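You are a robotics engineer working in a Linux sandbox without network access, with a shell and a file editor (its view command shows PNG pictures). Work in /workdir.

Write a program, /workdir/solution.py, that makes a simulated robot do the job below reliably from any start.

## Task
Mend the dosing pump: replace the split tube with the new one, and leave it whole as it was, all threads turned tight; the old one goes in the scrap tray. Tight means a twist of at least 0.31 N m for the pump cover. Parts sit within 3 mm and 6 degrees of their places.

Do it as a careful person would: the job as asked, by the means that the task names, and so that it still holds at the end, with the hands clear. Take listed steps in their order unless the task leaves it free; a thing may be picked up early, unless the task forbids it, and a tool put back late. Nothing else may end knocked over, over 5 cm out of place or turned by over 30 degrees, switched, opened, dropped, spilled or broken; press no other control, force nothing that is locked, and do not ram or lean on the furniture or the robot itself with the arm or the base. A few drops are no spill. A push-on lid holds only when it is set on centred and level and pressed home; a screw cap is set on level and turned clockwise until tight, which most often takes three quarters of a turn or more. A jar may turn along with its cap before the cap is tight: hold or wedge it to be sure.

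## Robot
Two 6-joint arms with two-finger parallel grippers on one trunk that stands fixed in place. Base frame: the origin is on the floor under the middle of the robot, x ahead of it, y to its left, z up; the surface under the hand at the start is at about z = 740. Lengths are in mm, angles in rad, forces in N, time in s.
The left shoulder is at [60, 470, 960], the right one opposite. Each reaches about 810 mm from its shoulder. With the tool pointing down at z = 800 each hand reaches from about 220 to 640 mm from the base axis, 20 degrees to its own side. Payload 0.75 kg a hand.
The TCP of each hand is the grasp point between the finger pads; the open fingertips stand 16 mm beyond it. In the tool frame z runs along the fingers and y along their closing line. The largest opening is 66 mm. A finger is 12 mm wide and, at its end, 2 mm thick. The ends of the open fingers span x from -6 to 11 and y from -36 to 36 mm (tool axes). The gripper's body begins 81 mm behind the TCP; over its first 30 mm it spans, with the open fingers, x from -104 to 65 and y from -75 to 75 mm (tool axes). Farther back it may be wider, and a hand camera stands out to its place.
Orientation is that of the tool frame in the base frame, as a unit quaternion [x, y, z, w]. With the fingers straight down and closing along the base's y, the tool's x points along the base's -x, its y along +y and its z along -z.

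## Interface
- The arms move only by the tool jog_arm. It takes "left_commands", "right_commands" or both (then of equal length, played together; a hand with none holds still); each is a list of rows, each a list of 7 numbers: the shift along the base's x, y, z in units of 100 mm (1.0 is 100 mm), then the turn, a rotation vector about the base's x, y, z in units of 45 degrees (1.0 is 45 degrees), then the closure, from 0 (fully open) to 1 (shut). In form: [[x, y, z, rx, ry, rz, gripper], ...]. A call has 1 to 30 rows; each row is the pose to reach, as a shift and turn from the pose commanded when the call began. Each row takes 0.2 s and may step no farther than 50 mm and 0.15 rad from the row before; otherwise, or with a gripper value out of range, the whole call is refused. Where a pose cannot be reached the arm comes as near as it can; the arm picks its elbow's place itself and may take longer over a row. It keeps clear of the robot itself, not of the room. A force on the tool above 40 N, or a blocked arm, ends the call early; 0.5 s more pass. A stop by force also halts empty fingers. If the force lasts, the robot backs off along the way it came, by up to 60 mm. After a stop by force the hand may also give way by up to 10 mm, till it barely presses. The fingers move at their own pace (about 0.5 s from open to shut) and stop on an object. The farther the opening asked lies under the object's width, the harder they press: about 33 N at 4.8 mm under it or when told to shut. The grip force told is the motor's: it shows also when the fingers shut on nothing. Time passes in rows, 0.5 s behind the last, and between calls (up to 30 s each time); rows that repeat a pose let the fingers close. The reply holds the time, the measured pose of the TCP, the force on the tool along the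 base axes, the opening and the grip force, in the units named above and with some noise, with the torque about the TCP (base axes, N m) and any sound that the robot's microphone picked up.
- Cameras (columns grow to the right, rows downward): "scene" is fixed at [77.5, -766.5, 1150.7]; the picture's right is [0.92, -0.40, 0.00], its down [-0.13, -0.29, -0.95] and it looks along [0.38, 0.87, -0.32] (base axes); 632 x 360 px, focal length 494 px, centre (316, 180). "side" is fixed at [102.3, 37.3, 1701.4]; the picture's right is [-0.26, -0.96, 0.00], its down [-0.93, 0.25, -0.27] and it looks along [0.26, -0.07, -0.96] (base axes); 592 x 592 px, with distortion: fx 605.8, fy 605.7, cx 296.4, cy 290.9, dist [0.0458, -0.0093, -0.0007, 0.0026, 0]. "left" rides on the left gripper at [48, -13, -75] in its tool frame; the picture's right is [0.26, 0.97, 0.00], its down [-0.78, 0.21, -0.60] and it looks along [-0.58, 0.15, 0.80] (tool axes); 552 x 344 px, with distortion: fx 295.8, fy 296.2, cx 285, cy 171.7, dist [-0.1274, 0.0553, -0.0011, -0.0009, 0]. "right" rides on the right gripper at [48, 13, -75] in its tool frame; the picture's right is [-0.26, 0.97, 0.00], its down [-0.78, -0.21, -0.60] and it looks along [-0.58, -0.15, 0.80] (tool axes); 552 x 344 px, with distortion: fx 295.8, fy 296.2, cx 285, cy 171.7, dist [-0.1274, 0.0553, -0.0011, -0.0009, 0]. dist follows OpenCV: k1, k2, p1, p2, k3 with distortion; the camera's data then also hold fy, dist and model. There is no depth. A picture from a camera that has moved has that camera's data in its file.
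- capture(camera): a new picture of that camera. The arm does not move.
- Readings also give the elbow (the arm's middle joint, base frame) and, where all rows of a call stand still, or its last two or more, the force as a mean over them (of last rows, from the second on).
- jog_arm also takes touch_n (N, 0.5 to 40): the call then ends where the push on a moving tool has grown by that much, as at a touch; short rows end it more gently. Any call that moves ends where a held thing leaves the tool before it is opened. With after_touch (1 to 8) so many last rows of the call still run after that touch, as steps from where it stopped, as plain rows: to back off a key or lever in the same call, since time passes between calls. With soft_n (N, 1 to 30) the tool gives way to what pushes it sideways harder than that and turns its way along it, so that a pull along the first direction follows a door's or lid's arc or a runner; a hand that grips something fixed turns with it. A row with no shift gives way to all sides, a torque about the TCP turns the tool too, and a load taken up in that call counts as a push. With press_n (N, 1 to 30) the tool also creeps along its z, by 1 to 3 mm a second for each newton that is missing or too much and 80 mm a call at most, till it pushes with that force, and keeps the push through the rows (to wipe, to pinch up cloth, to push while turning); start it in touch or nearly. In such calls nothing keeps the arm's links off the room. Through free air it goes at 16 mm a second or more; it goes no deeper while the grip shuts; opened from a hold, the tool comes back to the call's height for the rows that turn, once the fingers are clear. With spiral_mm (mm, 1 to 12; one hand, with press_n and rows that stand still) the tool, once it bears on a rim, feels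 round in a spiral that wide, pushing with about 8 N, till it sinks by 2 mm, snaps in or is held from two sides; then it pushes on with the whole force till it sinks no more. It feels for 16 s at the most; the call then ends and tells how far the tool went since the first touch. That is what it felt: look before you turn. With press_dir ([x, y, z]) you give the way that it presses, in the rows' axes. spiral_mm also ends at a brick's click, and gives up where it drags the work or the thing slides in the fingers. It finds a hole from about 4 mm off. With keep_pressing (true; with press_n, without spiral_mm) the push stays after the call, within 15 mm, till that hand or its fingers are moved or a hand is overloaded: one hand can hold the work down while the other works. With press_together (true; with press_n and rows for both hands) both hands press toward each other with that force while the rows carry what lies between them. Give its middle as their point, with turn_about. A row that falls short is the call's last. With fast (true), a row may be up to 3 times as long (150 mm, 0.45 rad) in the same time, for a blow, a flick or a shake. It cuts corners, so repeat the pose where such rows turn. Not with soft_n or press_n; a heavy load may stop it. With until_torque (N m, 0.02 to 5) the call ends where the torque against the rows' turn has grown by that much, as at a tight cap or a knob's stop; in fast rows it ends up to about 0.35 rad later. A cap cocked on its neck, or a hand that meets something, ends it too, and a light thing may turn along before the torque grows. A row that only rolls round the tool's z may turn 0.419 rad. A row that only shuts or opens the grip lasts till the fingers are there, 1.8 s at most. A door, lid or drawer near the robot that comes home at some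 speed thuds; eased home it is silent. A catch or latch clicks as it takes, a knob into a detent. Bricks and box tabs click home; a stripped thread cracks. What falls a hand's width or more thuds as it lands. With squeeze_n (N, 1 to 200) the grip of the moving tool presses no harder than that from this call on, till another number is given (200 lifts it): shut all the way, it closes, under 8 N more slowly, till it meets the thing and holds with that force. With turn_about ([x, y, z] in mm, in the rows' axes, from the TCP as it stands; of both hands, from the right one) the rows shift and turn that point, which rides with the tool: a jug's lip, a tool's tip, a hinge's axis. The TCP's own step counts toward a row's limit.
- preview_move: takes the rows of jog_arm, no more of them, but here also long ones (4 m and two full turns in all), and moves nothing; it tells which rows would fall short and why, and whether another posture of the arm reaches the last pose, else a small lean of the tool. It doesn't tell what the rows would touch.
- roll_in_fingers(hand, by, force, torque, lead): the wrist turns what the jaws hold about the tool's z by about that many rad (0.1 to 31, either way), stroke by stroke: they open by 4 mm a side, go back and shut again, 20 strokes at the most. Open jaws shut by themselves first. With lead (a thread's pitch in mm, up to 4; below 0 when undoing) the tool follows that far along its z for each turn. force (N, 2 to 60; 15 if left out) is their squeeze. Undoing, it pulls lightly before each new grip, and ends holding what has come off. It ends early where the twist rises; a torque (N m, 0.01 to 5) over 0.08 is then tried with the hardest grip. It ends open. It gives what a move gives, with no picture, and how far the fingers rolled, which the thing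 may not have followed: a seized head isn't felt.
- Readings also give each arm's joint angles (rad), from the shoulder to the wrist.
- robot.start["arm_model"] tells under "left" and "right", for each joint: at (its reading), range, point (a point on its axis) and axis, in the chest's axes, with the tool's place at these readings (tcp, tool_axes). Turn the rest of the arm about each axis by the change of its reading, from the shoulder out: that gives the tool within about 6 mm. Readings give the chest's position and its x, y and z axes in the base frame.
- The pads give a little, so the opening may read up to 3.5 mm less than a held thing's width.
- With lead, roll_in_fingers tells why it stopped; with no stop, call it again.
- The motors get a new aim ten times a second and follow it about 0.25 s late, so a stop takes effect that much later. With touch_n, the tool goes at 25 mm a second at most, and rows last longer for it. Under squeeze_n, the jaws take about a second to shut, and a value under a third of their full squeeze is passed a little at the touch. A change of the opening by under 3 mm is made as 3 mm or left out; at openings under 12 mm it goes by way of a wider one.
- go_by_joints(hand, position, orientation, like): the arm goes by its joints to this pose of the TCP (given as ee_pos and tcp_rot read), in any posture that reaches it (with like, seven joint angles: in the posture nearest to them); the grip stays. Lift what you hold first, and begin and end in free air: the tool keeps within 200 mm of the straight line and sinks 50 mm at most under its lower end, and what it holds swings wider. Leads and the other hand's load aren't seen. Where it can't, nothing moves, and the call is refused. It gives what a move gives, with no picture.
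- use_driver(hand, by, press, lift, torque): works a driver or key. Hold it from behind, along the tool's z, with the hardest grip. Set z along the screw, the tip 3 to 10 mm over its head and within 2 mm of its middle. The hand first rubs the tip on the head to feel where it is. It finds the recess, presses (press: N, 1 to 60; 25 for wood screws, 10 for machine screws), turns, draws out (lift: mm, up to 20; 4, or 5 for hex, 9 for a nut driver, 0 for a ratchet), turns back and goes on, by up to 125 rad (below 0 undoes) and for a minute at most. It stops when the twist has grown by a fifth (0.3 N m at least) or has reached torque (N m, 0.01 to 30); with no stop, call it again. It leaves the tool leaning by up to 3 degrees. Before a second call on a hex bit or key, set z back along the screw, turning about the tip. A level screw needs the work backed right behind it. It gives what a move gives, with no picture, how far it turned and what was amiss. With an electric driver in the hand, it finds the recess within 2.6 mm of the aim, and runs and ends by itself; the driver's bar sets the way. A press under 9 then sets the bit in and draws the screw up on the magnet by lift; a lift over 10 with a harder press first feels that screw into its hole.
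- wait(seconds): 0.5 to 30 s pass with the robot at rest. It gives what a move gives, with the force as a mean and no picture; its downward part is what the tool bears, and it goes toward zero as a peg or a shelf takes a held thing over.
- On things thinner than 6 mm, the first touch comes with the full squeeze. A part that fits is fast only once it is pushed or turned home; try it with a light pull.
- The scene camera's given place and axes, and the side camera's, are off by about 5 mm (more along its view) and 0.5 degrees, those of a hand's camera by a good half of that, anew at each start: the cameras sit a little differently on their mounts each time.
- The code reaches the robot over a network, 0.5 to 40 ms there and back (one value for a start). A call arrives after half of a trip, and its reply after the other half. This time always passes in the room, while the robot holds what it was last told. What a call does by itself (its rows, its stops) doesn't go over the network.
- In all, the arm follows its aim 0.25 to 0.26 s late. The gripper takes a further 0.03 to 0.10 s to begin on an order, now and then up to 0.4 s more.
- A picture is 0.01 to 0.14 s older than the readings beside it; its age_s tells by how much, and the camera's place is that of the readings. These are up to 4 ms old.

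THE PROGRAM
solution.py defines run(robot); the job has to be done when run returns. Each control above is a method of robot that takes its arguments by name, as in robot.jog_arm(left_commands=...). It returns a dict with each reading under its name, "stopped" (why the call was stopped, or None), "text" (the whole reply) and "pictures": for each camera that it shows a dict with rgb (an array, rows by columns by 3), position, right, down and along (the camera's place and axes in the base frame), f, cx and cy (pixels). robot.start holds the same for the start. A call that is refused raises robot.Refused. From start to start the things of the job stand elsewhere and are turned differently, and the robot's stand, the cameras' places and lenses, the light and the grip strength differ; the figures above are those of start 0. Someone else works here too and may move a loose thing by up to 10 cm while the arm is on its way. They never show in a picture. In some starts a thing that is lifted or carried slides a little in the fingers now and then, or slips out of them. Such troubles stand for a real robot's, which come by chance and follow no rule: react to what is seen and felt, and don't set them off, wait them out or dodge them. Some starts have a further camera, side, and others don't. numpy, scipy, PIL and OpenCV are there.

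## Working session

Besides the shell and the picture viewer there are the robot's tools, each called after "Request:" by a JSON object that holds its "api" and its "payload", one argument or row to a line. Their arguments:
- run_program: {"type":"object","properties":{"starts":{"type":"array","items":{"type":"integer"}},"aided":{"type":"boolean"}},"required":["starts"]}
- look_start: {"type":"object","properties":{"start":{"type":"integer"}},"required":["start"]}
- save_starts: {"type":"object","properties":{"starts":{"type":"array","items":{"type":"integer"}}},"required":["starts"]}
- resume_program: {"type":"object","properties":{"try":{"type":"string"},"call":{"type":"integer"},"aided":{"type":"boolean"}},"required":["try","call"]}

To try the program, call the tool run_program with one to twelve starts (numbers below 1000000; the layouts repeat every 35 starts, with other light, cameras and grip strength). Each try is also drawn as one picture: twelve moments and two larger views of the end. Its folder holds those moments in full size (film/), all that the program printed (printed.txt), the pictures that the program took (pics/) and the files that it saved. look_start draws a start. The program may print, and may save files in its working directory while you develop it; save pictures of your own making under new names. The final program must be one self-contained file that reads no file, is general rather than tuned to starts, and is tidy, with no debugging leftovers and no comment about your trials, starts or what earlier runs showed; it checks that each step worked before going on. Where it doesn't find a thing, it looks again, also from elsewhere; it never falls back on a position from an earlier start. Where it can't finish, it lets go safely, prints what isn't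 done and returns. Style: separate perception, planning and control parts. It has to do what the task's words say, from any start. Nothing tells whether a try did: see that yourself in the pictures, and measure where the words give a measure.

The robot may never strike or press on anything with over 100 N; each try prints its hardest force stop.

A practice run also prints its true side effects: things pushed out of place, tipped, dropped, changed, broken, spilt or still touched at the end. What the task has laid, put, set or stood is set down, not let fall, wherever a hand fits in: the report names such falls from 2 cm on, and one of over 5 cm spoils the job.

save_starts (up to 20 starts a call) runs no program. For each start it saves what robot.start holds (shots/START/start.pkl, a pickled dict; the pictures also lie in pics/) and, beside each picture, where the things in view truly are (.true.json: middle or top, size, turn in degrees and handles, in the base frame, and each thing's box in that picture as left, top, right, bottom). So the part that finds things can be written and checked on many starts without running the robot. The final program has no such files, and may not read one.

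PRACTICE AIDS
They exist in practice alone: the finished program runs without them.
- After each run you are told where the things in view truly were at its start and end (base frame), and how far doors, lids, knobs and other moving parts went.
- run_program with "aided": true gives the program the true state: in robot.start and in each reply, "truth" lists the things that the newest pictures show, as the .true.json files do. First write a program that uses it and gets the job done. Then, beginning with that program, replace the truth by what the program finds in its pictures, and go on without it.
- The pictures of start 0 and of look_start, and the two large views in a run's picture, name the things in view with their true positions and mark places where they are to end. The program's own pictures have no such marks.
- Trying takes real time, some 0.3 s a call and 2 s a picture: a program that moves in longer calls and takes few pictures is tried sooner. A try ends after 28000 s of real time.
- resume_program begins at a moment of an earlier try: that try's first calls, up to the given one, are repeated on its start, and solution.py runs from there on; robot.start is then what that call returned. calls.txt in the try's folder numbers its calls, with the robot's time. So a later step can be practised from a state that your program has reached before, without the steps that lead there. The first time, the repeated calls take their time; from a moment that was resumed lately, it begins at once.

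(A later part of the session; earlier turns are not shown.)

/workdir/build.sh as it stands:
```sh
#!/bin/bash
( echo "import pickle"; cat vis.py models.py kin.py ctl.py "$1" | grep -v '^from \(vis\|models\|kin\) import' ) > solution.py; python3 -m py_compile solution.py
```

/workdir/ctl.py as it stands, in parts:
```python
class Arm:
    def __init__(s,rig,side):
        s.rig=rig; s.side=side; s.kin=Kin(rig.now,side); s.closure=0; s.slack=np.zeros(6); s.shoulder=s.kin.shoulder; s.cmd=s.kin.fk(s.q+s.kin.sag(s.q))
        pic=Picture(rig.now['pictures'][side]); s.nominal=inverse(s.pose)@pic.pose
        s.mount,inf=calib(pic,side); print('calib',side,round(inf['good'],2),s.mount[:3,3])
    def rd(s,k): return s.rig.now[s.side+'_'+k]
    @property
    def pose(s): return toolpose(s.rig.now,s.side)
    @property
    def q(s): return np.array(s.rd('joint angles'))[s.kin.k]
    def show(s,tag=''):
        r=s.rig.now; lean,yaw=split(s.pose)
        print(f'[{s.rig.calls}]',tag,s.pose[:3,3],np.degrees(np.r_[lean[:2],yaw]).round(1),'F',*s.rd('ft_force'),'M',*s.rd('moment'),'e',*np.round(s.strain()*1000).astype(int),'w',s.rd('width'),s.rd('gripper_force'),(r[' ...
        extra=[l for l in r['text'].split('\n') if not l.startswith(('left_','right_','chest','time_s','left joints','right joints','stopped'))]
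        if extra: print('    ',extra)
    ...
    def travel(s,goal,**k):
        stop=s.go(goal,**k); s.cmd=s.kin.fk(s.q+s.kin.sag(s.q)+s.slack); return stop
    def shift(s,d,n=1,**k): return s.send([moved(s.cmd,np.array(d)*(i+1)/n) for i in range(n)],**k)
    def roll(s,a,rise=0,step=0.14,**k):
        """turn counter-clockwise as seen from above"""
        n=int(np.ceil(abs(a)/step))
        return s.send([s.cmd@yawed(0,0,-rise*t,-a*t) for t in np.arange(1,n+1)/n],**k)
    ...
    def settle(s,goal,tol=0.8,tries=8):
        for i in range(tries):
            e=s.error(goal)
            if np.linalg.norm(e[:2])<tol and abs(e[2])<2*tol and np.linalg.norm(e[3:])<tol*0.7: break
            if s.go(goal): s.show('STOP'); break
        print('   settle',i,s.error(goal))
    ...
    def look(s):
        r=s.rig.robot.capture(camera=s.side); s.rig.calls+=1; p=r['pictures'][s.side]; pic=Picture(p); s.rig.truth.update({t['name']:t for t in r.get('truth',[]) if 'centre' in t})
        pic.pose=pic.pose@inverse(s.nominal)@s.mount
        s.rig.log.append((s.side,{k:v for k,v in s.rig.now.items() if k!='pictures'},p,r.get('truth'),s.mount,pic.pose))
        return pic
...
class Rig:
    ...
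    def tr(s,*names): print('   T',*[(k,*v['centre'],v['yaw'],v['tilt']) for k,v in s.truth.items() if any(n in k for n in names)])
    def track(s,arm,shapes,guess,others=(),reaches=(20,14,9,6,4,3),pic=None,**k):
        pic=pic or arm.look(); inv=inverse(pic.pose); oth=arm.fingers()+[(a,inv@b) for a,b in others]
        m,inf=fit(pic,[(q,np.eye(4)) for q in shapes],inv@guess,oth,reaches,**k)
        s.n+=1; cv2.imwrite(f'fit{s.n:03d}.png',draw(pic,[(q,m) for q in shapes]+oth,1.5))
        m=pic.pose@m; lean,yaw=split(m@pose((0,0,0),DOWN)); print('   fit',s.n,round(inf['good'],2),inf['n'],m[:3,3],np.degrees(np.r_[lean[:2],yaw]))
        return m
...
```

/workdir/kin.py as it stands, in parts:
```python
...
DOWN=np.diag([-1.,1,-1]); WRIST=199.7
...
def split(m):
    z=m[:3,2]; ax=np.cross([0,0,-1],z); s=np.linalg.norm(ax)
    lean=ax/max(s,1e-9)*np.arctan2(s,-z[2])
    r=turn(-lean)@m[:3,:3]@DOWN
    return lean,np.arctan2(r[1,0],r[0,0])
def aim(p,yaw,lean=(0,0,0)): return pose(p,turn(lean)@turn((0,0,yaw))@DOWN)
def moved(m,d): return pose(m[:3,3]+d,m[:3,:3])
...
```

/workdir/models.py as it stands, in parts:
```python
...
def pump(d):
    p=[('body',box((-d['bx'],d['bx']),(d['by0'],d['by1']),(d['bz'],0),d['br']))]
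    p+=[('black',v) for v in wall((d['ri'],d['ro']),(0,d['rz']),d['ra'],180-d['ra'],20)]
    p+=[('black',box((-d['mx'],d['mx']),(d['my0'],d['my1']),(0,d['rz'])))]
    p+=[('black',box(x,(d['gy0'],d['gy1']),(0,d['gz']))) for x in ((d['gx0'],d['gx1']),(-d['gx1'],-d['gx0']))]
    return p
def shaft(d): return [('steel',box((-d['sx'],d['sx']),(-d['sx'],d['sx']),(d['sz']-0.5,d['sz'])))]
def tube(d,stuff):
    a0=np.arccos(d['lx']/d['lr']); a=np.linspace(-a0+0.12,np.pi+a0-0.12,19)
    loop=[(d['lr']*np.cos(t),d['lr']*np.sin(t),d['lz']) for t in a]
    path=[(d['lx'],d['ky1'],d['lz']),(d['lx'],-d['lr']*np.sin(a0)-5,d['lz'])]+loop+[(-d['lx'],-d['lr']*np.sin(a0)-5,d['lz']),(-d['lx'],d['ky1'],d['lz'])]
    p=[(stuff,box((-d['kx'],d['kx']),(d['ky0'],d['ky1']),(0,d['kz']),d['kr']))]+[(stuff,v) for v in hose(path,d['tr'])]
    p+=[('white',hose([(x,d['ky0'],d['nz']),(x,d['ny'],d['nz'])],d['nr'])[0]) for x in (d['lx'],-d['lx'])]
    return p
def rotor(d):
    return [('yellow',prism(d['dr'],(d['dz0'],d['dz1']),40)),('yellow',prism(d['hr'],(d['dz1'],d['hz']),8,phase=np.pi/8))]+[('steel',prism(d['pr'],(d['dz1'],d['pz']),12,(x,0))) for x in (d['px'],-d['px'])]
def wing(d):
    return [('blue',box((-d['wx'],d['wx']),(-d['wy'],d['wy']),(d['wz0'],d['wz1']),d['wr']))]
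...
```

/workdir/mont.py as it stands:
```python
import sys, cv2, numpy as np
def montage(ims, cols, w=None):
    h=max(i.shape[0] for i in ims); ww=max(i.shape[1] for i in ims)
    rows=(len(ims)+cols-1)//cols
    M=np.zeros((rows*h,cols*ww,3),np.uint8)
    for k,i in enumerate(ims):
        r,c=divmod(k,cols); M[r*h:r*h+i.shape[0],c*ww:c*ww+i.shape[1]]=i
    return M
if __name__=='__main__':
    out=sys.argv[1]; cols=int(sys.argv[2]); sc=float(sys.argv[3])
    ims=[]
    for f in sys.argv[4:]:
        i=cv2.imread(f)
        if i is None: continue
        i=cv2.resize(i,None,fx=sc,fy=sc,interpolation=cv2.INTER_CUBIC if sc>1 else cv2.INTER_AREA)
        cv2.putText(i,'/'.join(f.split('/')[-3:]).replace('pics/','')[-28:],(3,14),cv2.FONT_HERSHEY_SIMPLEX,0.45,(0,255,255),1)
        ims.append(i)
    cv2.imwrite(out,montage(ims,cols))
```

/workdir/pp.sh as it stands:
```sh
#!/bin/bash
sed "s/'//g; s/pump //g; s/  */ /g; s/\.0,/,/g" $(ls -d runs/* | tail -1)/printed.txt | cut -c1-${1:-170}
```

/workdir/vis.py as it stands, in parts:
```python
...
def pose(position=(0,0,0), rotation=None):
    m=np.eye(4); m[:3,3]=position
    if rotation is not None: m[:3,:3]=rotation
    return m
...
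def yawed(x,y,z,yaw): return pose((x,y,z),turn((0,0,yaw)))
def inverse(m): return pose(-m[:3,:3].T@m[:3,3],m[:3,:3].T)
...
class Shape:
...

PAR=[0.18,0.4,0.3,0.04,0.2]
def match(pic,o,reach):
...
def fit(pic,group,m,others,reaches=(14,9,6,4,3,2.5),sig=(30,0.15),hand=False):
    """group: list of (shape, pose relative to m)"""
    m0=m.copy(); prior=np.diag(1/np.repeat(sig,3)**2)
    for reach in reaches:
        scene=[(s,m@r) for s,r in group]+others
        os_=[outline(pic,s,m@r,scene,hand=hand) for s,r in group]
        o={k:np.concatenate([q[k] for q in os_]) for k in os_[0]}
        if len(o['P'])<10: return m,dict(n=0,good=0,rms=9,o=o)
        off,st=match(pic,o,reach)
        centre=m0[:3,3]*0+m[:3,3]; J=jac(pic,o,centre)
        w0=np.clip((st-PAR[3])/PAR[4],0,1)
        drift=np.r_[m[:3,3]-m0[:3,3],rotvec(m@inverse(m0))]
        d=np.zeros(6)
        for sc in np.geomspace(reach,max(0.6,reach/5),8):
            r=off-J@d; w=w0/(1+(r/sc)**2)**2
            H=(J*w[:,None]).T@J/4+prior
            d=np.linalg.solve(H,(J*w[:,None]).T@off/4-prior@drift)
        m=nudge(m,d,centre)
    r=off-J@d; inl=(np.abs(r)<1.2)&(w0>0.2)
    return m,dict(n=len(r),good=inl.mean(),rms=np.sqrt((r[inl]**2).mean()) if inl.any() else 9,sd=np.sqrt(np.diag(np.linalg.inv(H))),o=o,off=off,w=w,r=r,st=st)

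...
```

```bash
cd /workdir; python3 - <<'E'
s=open('vis.py').read()
s=s.replace("PAR=[0.18,0.4,0.3,0.04,0.2]","PAR=[0.18,0.6,0.5,0.04,0.2]")
s=s.replace("    m0=m.copy(); prior=np.diag(1/np.repeat(sig,3)**2)","    m0=m.copy(); sig=np.repeat(sig,3) if len(sig)==2 else np.array(sig); L=np.kron(np.eye(2),m[:3,:3].T)/sig[:,None]; prior=L.T@L")
open('vis.py','w').write(s)
s=open('ctl.py').read()
s=s.replace("""        m=pic.pose@m; lean,yaw=split(m@pose((0,0,0),DOWN)); print('   fit',s.n,round(inf['good'],2),inf['n'],m[:3,3],np.degrees(np.r_[lean[:2],yaw]))""",
"""        m=pic.pose@m; print('   fit',s.n,round(inf['good'],2),inf['n'],say(m))""")
s=s.replace("class Arm:","""def say(m):
    lean,yaw=split(m@pose((0,0,0),DOWN)); return f'{m[:3,3].round(1)} {np.degrees(np.r_[lean[:2],yaw]).round(1)}'
class Arm:""")
open('ctl.py','w').write(s)
E
cat > exp/e6.py <<'E'
P,E_,OLD,NEW,R,G=[Shape(pump(D)),Shape(pump(D)+shaft(D)),Shape(tube(D,'brown')),Shape(tube(D,'cream')),Shape(rotor(D)),Shape(wing(D))]
def up(z,yaw=0): return yawed(0,0,z,yaw)
NEAR=dict(reaches=(8,5,3,2.5),sig=(3,3,3,.006,.006,.02))
HELD=dict(reaches=(10,7,4,3,2.5),sig=(4,0.4,4,.01,.1,.01))
def go(rig):
    A=Arm(rig,'right'); B=Arm(rig,'left')
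    def rough(name,z,dy=0):
        t=rig.truth[name]; return yawed(*t['centre'][:2],z,np.radians(t['yaw']))@pose((0,dy,0))
    def pick(A,shapes,X,grip,w,others=()):
        A.travel(X@grip@pose((25,0,-65))); X=rig.track(A,shapes,X,others,reaches=(30,20,14,9,6,4,3))
        A.grip(w); A.settle(X@grip@pose((0,0,-24)),1.2,4); X=rig.track(A,shapes,X,others,**NEAR)
        A.settle(X@grip,1.0,4); A.grip(0); A.show('gripped'); return X
    def down(A,X,H):
        A.travel(X@up(140)@inverse(H)); A.go(X@up(22)@inverse(H)); A.shift((0,0,-45),n=9,touch_n=5); A.show('down')
        A.grip(A.rd('width')+20); A.travel(moved(A.pose,(0,0,60))); A.grip(66); A.travel(moved(A.pose,(0,0,80)))
    W=rough('pump rotor',807); B.travel(aim((300,330,1050),0))
    W=pick(A,[P,OLD,R,G],W,aim((0,0,64),0),40)
    a=A.q[5]+2.95; A.roll(a,rise=a*4/6.28); A.grip(40); A.go(moved(A.pose,(0,0,28))); A.roll(-np.pi,step=0.4)
    W=rig.track(A,[P,OLD,R],W,[(G,W@up(3.5,a))],**NEAR)
    A.go(W@aim((0,0,84),a-np.pi)); A.settle(W@aim((0,0,68),a-np.pi),1,4); A.grip(0)
    A.roll(6.8-a,rise=0.5); A.go(moved(A.pose,(0,0,12))); A.look(); rig.tr('cover','dosing')
    A.go(moved(A.pose,(0,0,60)))
    CP=pose((340,-340,740-19+4),W[:3,:3]); down(A,CP,inverse(aim((0,0,64),np.pi)))
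    W=pick(A,[P,OLD,R],W,aim((0,0,37),0),38); H=inverse(A.pose)@W
    A.settle(W@up(21)@inverse(H),1,3); A.look(); rig.tr('rotor','split')
    for i in range(3):
        A.roll(0.52); A.show('twist'); A.look(); rig.tr('rotor','split')
    A.go(moved(A.pose,(0,0,50))); A.look(); rig.tr('rotor','split')
    RP=pose((450,-330,744),W[:3,:3]); down(A,RP,H)
    X=pick(A,[OLD],W,aim((0,-71.75,26),0),32,[(E_,W)]); H=inverse(A.pose)@X
    A.go(X@up(35)@inverse(H)); A.go(X@up(80)@inverse(H))
    down(A,rough('scrap tray',753)@pose((0,28,0)),H); A.look(); rig.tr('split')
    A.travel(aim((300,-330,1050),0))
    # new tube
    grip=aim((0,-71.75,26),np.pi)
    WB=rough('pump rotor',807)*1; WB=rough('dosing pump',807,15); B.travel(WB@grip@pose((25,0,-90))); WB=rig.track(B,[E_],WB,reaches=(30,20,14,9,6,4,3))
    X=pick(B,[NEW],rough('new tube',745,28),grip,36); H=inverse(B.pose)@X
    B.go(X@up(30)@inverse(H)); B.go(X@up(115)@inverse(H))
    def insert(A,shape,H,W,fixed,heights,names):
        A.travel(W@up(heights[0]+15)@inverse(H))
        for z in heights:
            pic=A.look(); X=rig.track(A,[shape],A.pose@H,[(s,W) for s in fixed],pic=pic,**HELD); H=inverse(A.pose)@X
            W=rig.track(A,fixed,W,[(shape,X)],pic=pic,**NEAR); print('   rel',say(inverse(W)@X)); rig.tr(*names)
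            if z>5: A.settle(W@up(z)@inverse(H),0.7,5)
            else: A.go(W@up(z)@inverse(H))
            A.show(f'at {z}')
        return W,H
    def check(A,shape,W,fixed,names):
        pic=A.look(); X=rig.track(A,[shape],W,[(s,W) for s in fixed],pic=pic); W=rig.track(A,fixed,W,[(shape,X)],pic=pic,**NEAR); print('   rel',say(inverse(W)@X)); rig.tr(*names); return W
    WB,H=insert(B,NEW,H,WB,[E_],(32,12,-3),('new','dosing'))
    B.grip(32); B.go(moved(B.pose,(0,0,40))); B.grip(66); B.travel(WB@aim((30,-30,110),np.pi)); check(B,NEW,WB,[E_],('new','dosing'))
    B.travel(aim((300,330,1050),0))
    X=pick(A,[R],RP,aim((0,0,37),0),38); H=inverse(A.pose)@X; A.go(X@up(120)@inverse(H))
    W,H=insert(A,R,H,W,[P,NEW],(25,12,-3),('rotor','new','dosing'))
    A.grip(38); A.go(moved(A.pose,(0,0,40))); A.grip(66); W=check(A,R,W,[P,NEW],('rotor','new','dosing')); A.go(moved(A.pose,(0,0,40)))
    X=pick(A,[G],CP,aim((0,0,64),np.pi),40); H=inverse(A.pose)@X; A.go(X@up(130)@inverse(H))
    Y=up(0,np.radians(30)); A.travel(W@up(45)@Y@inverse(H))
    for z in (22,12,1):
        pic=A.look(); X=rig.track(A,[G],A.pose@H,[(s,W) for s in (P,NEW,R)],pic=pic,**HELD); H=inverse(A.pose)@X
        W=rig.track(A,[P,NEW,R],W,[(G,X)],pic=pic,**NEAR); print('   rel',say(inverse(W)@X)); rig.tr('cover','dosing')
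        A.settle(W@up(z)@Y@inverse(H),0.7,5 if z>5 else 1); A.show(f'at {z}')
    A.look(); rig.tr('cover','dosing')
    for k in range(3):
        while A.q[5]<2.6:
            a=min(0.8,2.95-A.q[5]); stop=A.roll(-a,rise=-a*4/6.28,step=0.08,until_torque=0.35); A.show('screw'); A.look(); rig.tr('cover','dosing')
            if stop: break
        if stop: break
        yaw=split(inverse(W)@A.pose)[1]; z=(inverse(W)@A.pose)[2,3]
        A.grip(40); A.go(moved(A.pose,(0,0,28))); A.roll(np.pi,step=0.4); A.settle(W@aim((0,0,65),yaw+np.pi),1,4); A.grip(0); A.shift((0,0,-3))
    for i in range(8):
        A.roll(-0.04); A.show('tighten')
        if A.rd('moment')[2]>0.65: break
    A.grip(40); A.show('open'); A.go(moved(A.pose,(0,0,60))); A.look(); rig.tr('cover','dosing','rotor','new')
    A.travel(aim((300,-330,1050),0))
E
./build.sh exp/e6.py
```

```text
(no output)
```

Request:
{"api": "run_program", "payload": {
  "starts": [0],
  "aided": true
}}

```text
start 0: the program ran to its end; ended at 309 s after 218 calls; force stops 0; side effects: none; picture: runs/013_start0/film.png
truly, at the start (base frame, mm): dosing pump middle [355.0, -15.0, 789.0], turned -91.0 degrees; new tube middle [329.0, 113.0, 760.0], turned -88.0 degrees; pump rotor middle [370.0, -15.0, 825.0], turned -91.0 degrees; pump cover middle [370.0, -15.0, 849.0], turned -91.0 degrees; split tube middle [342.0, -14.0, 822.0], turned -91.0 degrees; scrap tray top [397.0, -193.0, 749.0], turned -88.0 degrees; service tray middle [402.0, -45.0, 748.0], turned -88.0 degrees; scrap tray middle [397.0, -193.0, 760.0], turned -88.0 degrees
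truly, at the end (base frame, mm): dosing pump middle [353.0, -11.0, 789.0], turned -94.0 degrees; new tube middle [343.0, -9.0, 826.0], turned -93.0 degrees; pump rotor middle [368.0, -11.0, 826.0], turned -94.0 degrees; pump cover middle [368.0, -12.0, 850.0], turned 72.0 degrees; split tube middle [397.0, -199.0, 764.0], turned -87.0 degrees; scrap tray top [398.0, -193.0, 749.0], turned -88.0 degrees; scrap tray middle [398.0, -193.0, 760.0], turned -88.0 degrees; blue coupling middle [361.0, -491.0, 748.0], turned 0.0 degrees; detergent pack middle [565.0, -504.0, 822.0], turned -90.0 degrees; red coupling middle [318.0, -601.0, 748.0], turned 0.0 degrees; service tray middle [402.0, -45.0, 748.0], turned -88.0 degrees; black plug middle [275.0, -633.0, 748.0], turned -180.0 degrees; rinse aid pack middle [565.0, -605.0, 822.0], turned -90.0 degrees
ew [370.3 -10.8 880. ] [   4.1    2.9 -110.5] F 3.6 4.4 6.6 M -0.27 -0.25 0.22 e 3 6 20 -2 -11 21 w 11.0 32.4 
   T ('dosing pump', 355.0, -15.0, 789.0, -91.0, 0) ('pump cover', 371.0, -14.0, 855.0, 71.0, 3)
   settle 3 [-0.61 -0.63 -0.35  0.    0.09  0.03]
[180] screw [369.3  -9.3 876.9] [ 1.5 -0.3 24.5] F -0.7 -2.5 -1.4 M 0.19 -0.27 0.17 e -5 -12 6 4 -10 15 w 11.0 33.3 
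   T ('dosing pump', 355.0, -14.0, 789.0, -91.0, 0) ('pump cover', 370.0, -15.0, 853.0, 26.0, 0)
[182] screw [368.1  -8.7 876.5] [  1.5  -0.  -21.2] F -2.5 -2.4 -1.3 M 0.18 -0.26 0.18 e -6 -11 8 1 -12 16 w 11.0 33.0 
   T ('dosing pump', 353.0, -12.0, 789.0, -93.0, 0) ('pump cover', 369.0, -13.0, 853.0, -19.0, 0)
[184] screw [366.2  -8.1 876.2] [  1.5   0.1 -67.2] F -4.4 -2.8 -1.1 M 0.22 -0.2 0.19 e -8 -13 9 -3 -16 15 w 11.0 32.7 
   T ('dosing pump', 352.0, -10.0, 789.0, -94.0, 0) ('pump cover', 367.0, -11.0, 852.0, -65.0, 0)
[186] screw [365.2  -8.4 875.6] [   1.6    0.3 -112.8] F -5.2 -4.5 -0.6 M 0.24 -0.24 0.18 e -8 -9 -1 -5 -11 16 w 11.0 33.4 
   T ('dosing pump', 353.0, -11.0, 789.0, -94.0, 0) ('pump cover', 367.0, -12.0, 851.0, -111.0, 0)
   settle 3 [-0.61 -1.73  0.65 -0.25  0.08 -0.1 ]
[197] screw [365.4  -7.1 875. ] [ 1.5 -0.  22.4] F 3.0 4.6 -0.1 M 0.17 0.0 0.18 e -9 -8 10 2 -9 12 w 11.0 32.6 
   T ('dosing pump', 353.0, -11.0, 789.0, -94.0, 0) ('pump cover', 368.0, -12.0, 851.0, -156.0, 0)
[199] screw [365.2  -6.7 874.3] [  1.6   0.  -23.3] F 0.9 2.9 -0.3 M 0.05 -0.03 0.17 e -9 -8 9 0 -7 16 w 11.0 33.2 
   T ('dosing pump', 353.0, -11.0, 789.0, -94.0, 0) ('pump cover', 368.0, -12.0, 851.0, 158.0, 0)
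[201] screw [365.4  -6.4 873.8] [  1.7  -0.1 -69.2] F -1.0 1.2 -1.2 M 0.08 -0.18 0.19 e -9 -9 8 -1 -6 15 w 11.0 33.1 
   T ('dosing pump', 353.0, -11.0, 789.0, -94.0, 0) ('pump cover', 368.0, -12.0, 850.0, 113.0, 0)
[203] screw [365.7  -6.5 873.5] [   1.8   -0.  -111.9] F 1.7 1.7 -0.1 M 0.08 -0.12 0.72 e -6 -9 9 -2 -4 35 w 11.2 32.9 
   T ('dosing pump', 353.0, -11.0, 789.0, -94.0, 0) ('pump cover', 368.0, -12.0, 850.0, 72.0, 0)
   settle 3 [ 1.89  1.07  1.95  0.45 -0.15 -0.1 ]
[214] tighten [364.4 -10.7 874.5] [ 0.6  0.1 67.6] F 4.5 4.4 0.6 M -0.14 -0.05 0.72 e -1 -7 4 7 -10 32 w 11.2 33.3 
[215] open [365.4  -9.9 874.7] [ 1.  -0.2 66.4] F 5.5 7.2 -1.4 M -0.08 0.09 0.1 e -1 -7 4 7 -5 9 w 40.2 0.1 
   T ('dosing pump', 353.0, -11.0, 789.0, -94.0, 0) ('new tube', 343.0, -9.0, 826.0, -93.0, 6) ('pump rotor', 368.0, -11.0, 826.0, -94.0, 4) ('pump cover', 368.0, -12.0, 850.0, 72.0, 0)
```

```bash
cd /workdir; ./pp.sh 150 | grep -v settle | head -80
```

```text
calib right 0.97 [ 46.44 10.46 -73.8 ]
calib left 0.99 [ 51.62 -12.75 -76.24]
 fit 1 0.72 670 [367.2 -7.5 808.3] [ 1.6 -0.3 -92.6]
 fit 2 0.67 658 [368.2 -7.9 809.1] [ 1.5 -0.3 -92.6]
[12] gripped [367.9 -9. 873.1] [ 1.4 -0.4 -92.6] F 2.6 4.5 0.4 M -0.05 0.14 -0.11 e 3 -11 -6 0 0 -5 w 11.0 32.8 
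 fit 3 0.88 349 [368.8 -8.2 808.6] [ 1.5 -0.4 -92.3]
 T (dosing pump, 355, -15, 789, -91, 0) (cover, 371, -14, 864, -62, 0)
[29] down [ 339.6 -343.1 791.6] [ 1.6 -0.8 87.7] F 0.4 -0.9 -0.4 M 0.14 -0.28 0.05 e 0 0 0 0 0 0 w 11.0 32.9 stopped in row 6 (right hand): the force 
 fit 4 0.86 615 [367.2 -7.6 808.5] [ 1.4 -0.2 -92.4]
 fit 5 0.8 617 [367.9 -8.2 809. ] [ 1.4 -0.4 -92.3]
[41] gripped [368.3 -9.8 846.5] [ 1.5 -0.8 -92.1] F 3.1 5.2 3.9 M -0.12 0.15 -0.1 e 4 7 10 1 -3 -4 w 20.5 32.9 
 T (rotor, 370, -15, 846, -91, 0) (split tube, 343, -15, 842, -91, 2)
[46] twist [367.6 -9.7 868.3] [ 1.6 -1.1 -62.9] F -5.3 -8.4 -1.5 M 0.12 -0.07 -0.12 e 0 1 4 1 -7 -7 w 20.0 33.1 
 T (rotor, 369, -13, 847, -78, 1) (split tube, 344, -15, 826, -86, 8)
[48] twist [368.4 -9.1 869.4] [ 1.8 -1.3 -33.4] F -3.9 -3.6 -0.3 M 0.05 -0.11 -0.08 e 0 1 9 3 -6 -12 w 20.0 33.5 
 T (rotor, 370, -13, 848, -49, 1) (split tube, 344, -15, 826, -86, 8)
[50] twist [369.3 -8.3 869.5] [ 2. -1.6 -3.4] F 2.7 5.3 1.8 M -0.09 0.12 -0.1 e 0 1 9 3 0 -10 w 20.0 33.3 
 T (rotor, 370, -13, 848, -19, 1) (split tube, 344, -15, 826, -86, 8)
 T (rotor, 370, -13, 899, -18, 1) (split tube, 344, -15, 826, -86, 8)
[56] down [ 447.6 -332.4 777.3] [ 1.4 -0.8 -92.5] F -0.7 -0.3 0.1 M 0.13 -0.16 0.09 e 0 0 0 0 0 0 w 20.0 33.1 stopped in row 8 (right hand): the force
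 fit 6 0.89 316 [368.3 -9.1 813.7] [ -7.6 -0.4 -87.6]
 fit 7 0.83 307 [368.9 -9.7 813.7] [ -7.6 -0.5 -87.7]
[69] gripped [296.3 -9.3 839.2] [ -7.7 -0.7 -88. ] F -4.1 -6.4 3.3 M 0.18 -0.13 0.04 e -6 9 13 -1 -8 -1 w 13.8 32.5 
[74] down [ 351.8 -195.1 776.1] [ 0. -0.3 -88.5] F -0.5 -0.9 2.0 M 0.18 0.0 0.02 e 0 0 0 0 0 0 w 13.8 32.7 stopped in row 8 (right hand): the force on
 T (split tube, 397, -199, 764, -87, 0)
 fit 8 0.92 393 [365.9 -8.8 805.5] [ -0.6 2.4 -88.4]
 fit 9 0.97 328 [352.5 121. 744. ] [ 0.1 1.6 -84.8]
 fit 10 0.93 420 [355.1 121.5 744.4] [ 0.1 1.7 -84.5]
[89] gripped [284.2 114.6 772.5] [ 0.1 1.8 95.6] F 1.0 -1.9 4.6 M 0.19 0.05 0.06 e -8 14 10 6 -5 -14 w 13.8 32.9 
 fit 11 0.87 391 [368.9 -9.4 852.4] [ -1.4 2.4 -88.1]
 fit 12 0.93 241 [368.3 -8.7 806.1] [ -0.6 2.4 -88.1]
 rel [ 1.2 -1.3 46.3] [-0.1 -0.8 0. ]
 T (dosing pump, 355, -15, 789, -91, 0) (new tube, 341, -15, 868, -91, 1)
[98] at 32 [298.7 -10.2 865.9] [ 0. 2.8 91.7] F 6.6 -11.5 -0.6 M 0.06 0.06 0.07 e 3 -18 13 -4 -3 -2 w 13.8 32.5 
 fit 13 0.86 392 [368.7 -8.8 837. ] [ -0.9 2.6 -88.2]
 fit 14 0.85 240 [369. -8.3 806.5] [ -0.6 2.3 -87.9]
 rel [ 0.8 -1.5 30.4] [-0.3 -0.3 -0.3]
 T (dosing pump, 355, -15, 789, -91, 0) (new tube, 341, -15, 852, -91, 0)
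[104] at 12 [300. -11. 848.7] [ 0. 2.7 92.1] F -1.9 0.9 -4.9 M -0.17 -0.01 -0.01 e -6 -17 1 0 -1 8 w 13.8 33.2 
 fit 15 0.83 381 [369.6 -9.1 820.1] [ -0.9 2.5 -87.9]
 fit 16 0.75 249 [369.4 -8.1 806.5] [ -0.7 2.3 -87.8]
 rel [ 1.1 -0.4 13.5] [-0.2 -0.3 -0.1]
 T (dosing pump, 355, -15, 789, -91, 0) (new tube, 342, -15, 835, -91, 0)
[106] at -3 [300.8 -11.8 842.5] [-0.3 2.3 92.4] F 0.9 -1.4 11.0 M -0.02 -0.02 0.06 e 2 21 21 -2 -15 5 w 13.8 33.3 
 fit 17 0.91 253 [367.4 -13.3 812.9] [ -8.2 1.6 -88.3]
 fit 18 0.92 364 [366.6 -11.6 807.8] [ -0.7 2.3 -88.8]
 rel [1.9 0.6 5.1] [ 0.5 -7.5 0.3]
 T (dosing pump, 355, -15, 789, -91, 0) (new tube, 343, -14, 826, -90, 8)
 fit 19 0.96 121 [ 448. -328.5 739.7] [ 1.9 -0.3 -106.3]
 fit 20 0.94 148 [ 448.1 -329.3 739.4] [ 1.9 -0.3 -106.3]
[122] gripped [ 446.4 -332.1 776.8] [ 1.7 -0.3 -106.7] F 7.9 2.7 -0.2 M 0.03 0.13 0.02 e -3 -9 7 5 6 -5 w 20.8 32.8 
 fit 21 0.87 143 [369. -11.4 851. ] [ 1.3 -0.9 -92.5]
 fit 22 0.58 349 [367.7 -8.7 809.8] [ 1.4 -0.4 -92.7]
 rel [ 1.6 1.7 41.3] [ 0.5 -0. 0.3]
 T (dosing pump, 355, -15, 789, -91, 0) (new tube, 343, -14, 826, -90, 8) (rotor, 370, -17, 866, -94, 2)
[126] at 25 [367.4 -10.9 871.1] [ 1.4 0. -93. ] F 0.9 1.6 2.7 M -0.13 -0.03 0.07 e 4 13 9 -3 -1 7 w 20.8 32.8 
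 fit 23 0.91 147 [367.4 -8.9 834.3] [ 0.4 -0.4 -92.7]
 fit 24 0.55 412 [367.5 -8.5 809.5] [ 1.3 -0.3 -92.4]
 rel [-0.2 -0. 24.8] [ 0.1 -0.9 -0.3]
 T (dosing pump, 355, -15, 789, -91, 0) (new tube, 343, -14, 826, -90, 8) (rotor, 369, -15, 850, -94, 1)
[128] at 12 [367.8 -11. 858.5] [ 2.3 0.3 -92.9] F 0.3 2.0 2.8 M -0.07 0.03 -0.09 e -1 9 14 -4 -6 -5 w 20.8 33.0 
 fit 25 0.92 147 [367.7 -8.5 822. ] [ 1.2 -0.1 -92.6]
 fit 26 0.51 491 [367.2 -8.8 811. ] [ 1.3 0. -91.9]
 rel [-0.6 0.5 10.9] [ 0.1 -0.2 -0.7]
 T (dosing pump, 355, -15, 789, -91, 0) (new tube, 343, -14, 826, -90, 8) (rotor, 370, -15, 838, -94, 0)
[130] at -3 [368.2 -11.1 850.3] [ 2.5 0.4 -92.4] F 1.7 2.6 12.9 M -0.17 0.18 -0.01 e 0 16 27 1 -24 -10 w 20.8 32.9 
 fit 27 0.94 161 [368.5 -7.9 814.1] [ 3.1 -1.9 -94.1]
 fit 28 0.6 514 [368.3 -8.2 808.8] [ 1.3 -0.1 -92.4]
 rel [-0.4 0.2 5.3] [ 1.7 1.9 -1.7]
 T (dosing pump, 355, -15, 789, -91, 0) (new tube, 344, -14, 826, -90, 7) (rotor, 369, -15, 829, -93, 3)
 fit 29 1.0 51 [ 343.2 -341.3 719.6] [ 1.5 -1.1 -92.2]
 fit 30 1.0 114 [ 341.4 -341.3 719.5] [ 1.5 -1.3 -92.1]
[144] gripped [ 338.8 -342.6 782.7] [ 1.6 -0.8 88.1] F 1.5 -0.1 3.6 M -0.09 -0.19 -0.07 e 8 13 5 -1 0 4 w 11.0 32.6 
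 fit 31 0.76 103 [369.1 -10.7 849.4] [ -0.7 -2. -63.1]
 fit 32 0.59 421 [368.4 -8.2 810.9] [ 1.2 -0.1 -92.6]
 rel [ 1.7 0.8 38.6] [ 2. -1.8 29.5]
 T (dosing pump, 355, -15, 789, -91, 0) (cover, 369, -16, 891, -61, 3)
[152] at 22 [366.3 -11.6 899.1] [ 2.9 2.3 117.8] F -8.4 -11.8 -3.0 M 0.11 -0.05 0.0 e -4 16 -17 0 12 3 w 11.0 33.4 
 fit 33 0.87 102 [366.4 -10.5 832.4] [ 0.6 0. -62.4]
 fit 34 0.49 438 [368.6 -8.6 811.6] [ 1.2 -0.1 -92.5]
```

```bash
cd /workdir; ./pp.sh 150 | grep -v settle | sed -n 81,97p; python3 mont.py v/m.png 2 1 runs/013_start0/fit0{15,23,29,30,33,35}.png
```

```text
 rel [ 1.6 -2.1 20.9] [-0.1 -0.7 30.1]
 T (dosing pump, 355, -15, 789, -91, 0) (cover, 367, -16, 873, -61, 2)
[158] at 12 [368.4 -10.7 891.3] [ 3.5 2. 117.7] F -0.2 -0.5 -5.1 M 0.07 -0.1 0.1 e 4 -12 -9 2 3 10 w 11.0 32.9 
 fit 35 0.95 103 [369. -9.6 824.9] [ 0.7 -0.6 -62.6]
 fit 36 0.49 452 [368.6 -9.1 811.9] [ 1.2 -0. -92.4]
 rel [ 0.2 0.4 13.1] [ 0.5 -0.5 29.8]
 T (dosing pump, 355, -15, 789, -91, 0) (cover, 369, -15, 866, -61, 1)
[160] at 1 [367.4 -9.4 882.8] [ 4.3 2.3 117.8] F 3.1 7.6 7.7 M -0.44 -0.15 -0.18 e -7 17 3 6 4 -5 w 11.0 32.5 
 T (dosing pump, 355, -15, 789, -91, 0) (cover, 368, -14, 857, -61, 1)
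[162] screw [369.8 -9.9 880.8] [ 4.5 2.2 72.7] F 2.4 2.8 4.5 M -0.03 -0.23 0.09 e -3 12 5 7 7 11 w 11.0 33.0 
 T (dosing pump, 355, -15, 789, -91, 0) (cover, 371, -14, 855, -106, 3)
[164] screw [370.6 -10.8 882. ] [ 4.2 2.3 26.6] F 0.0 0.0 3.5 M 0.06 -0.07 0.13 e 0 11 12 5 -4 10 w 11.0 32.6 
 T (dosing pump, 355, -15, 789, -91, 0) (cover, 371, -15, 856, -152, 5)
[166] screw [372.4 -11.9 883. ] [ 4.1 2.3 -19. ] F -0.1 -1.4 5.0 M -0.21 -0.08 0.18 e 2 10 21 8 -13 16 w 11.0 32.8 
 T (dosing pump, 355, -15, 789, -91, 0) (cover, 372, -15, 857, 163, 6)
[168] screw [373.8 -12.5 881.3] [ 4.2 2.5 -65. ] F 2.8 3.1 4.8 M -0.24 -0.07 0.17 e 7 8 19 3 -9 19 w 11.0 33.2 
 T (dosing pump, 355, -15, 789, -91, 0) (cover, 374, -16, 856, 117, 4)
```

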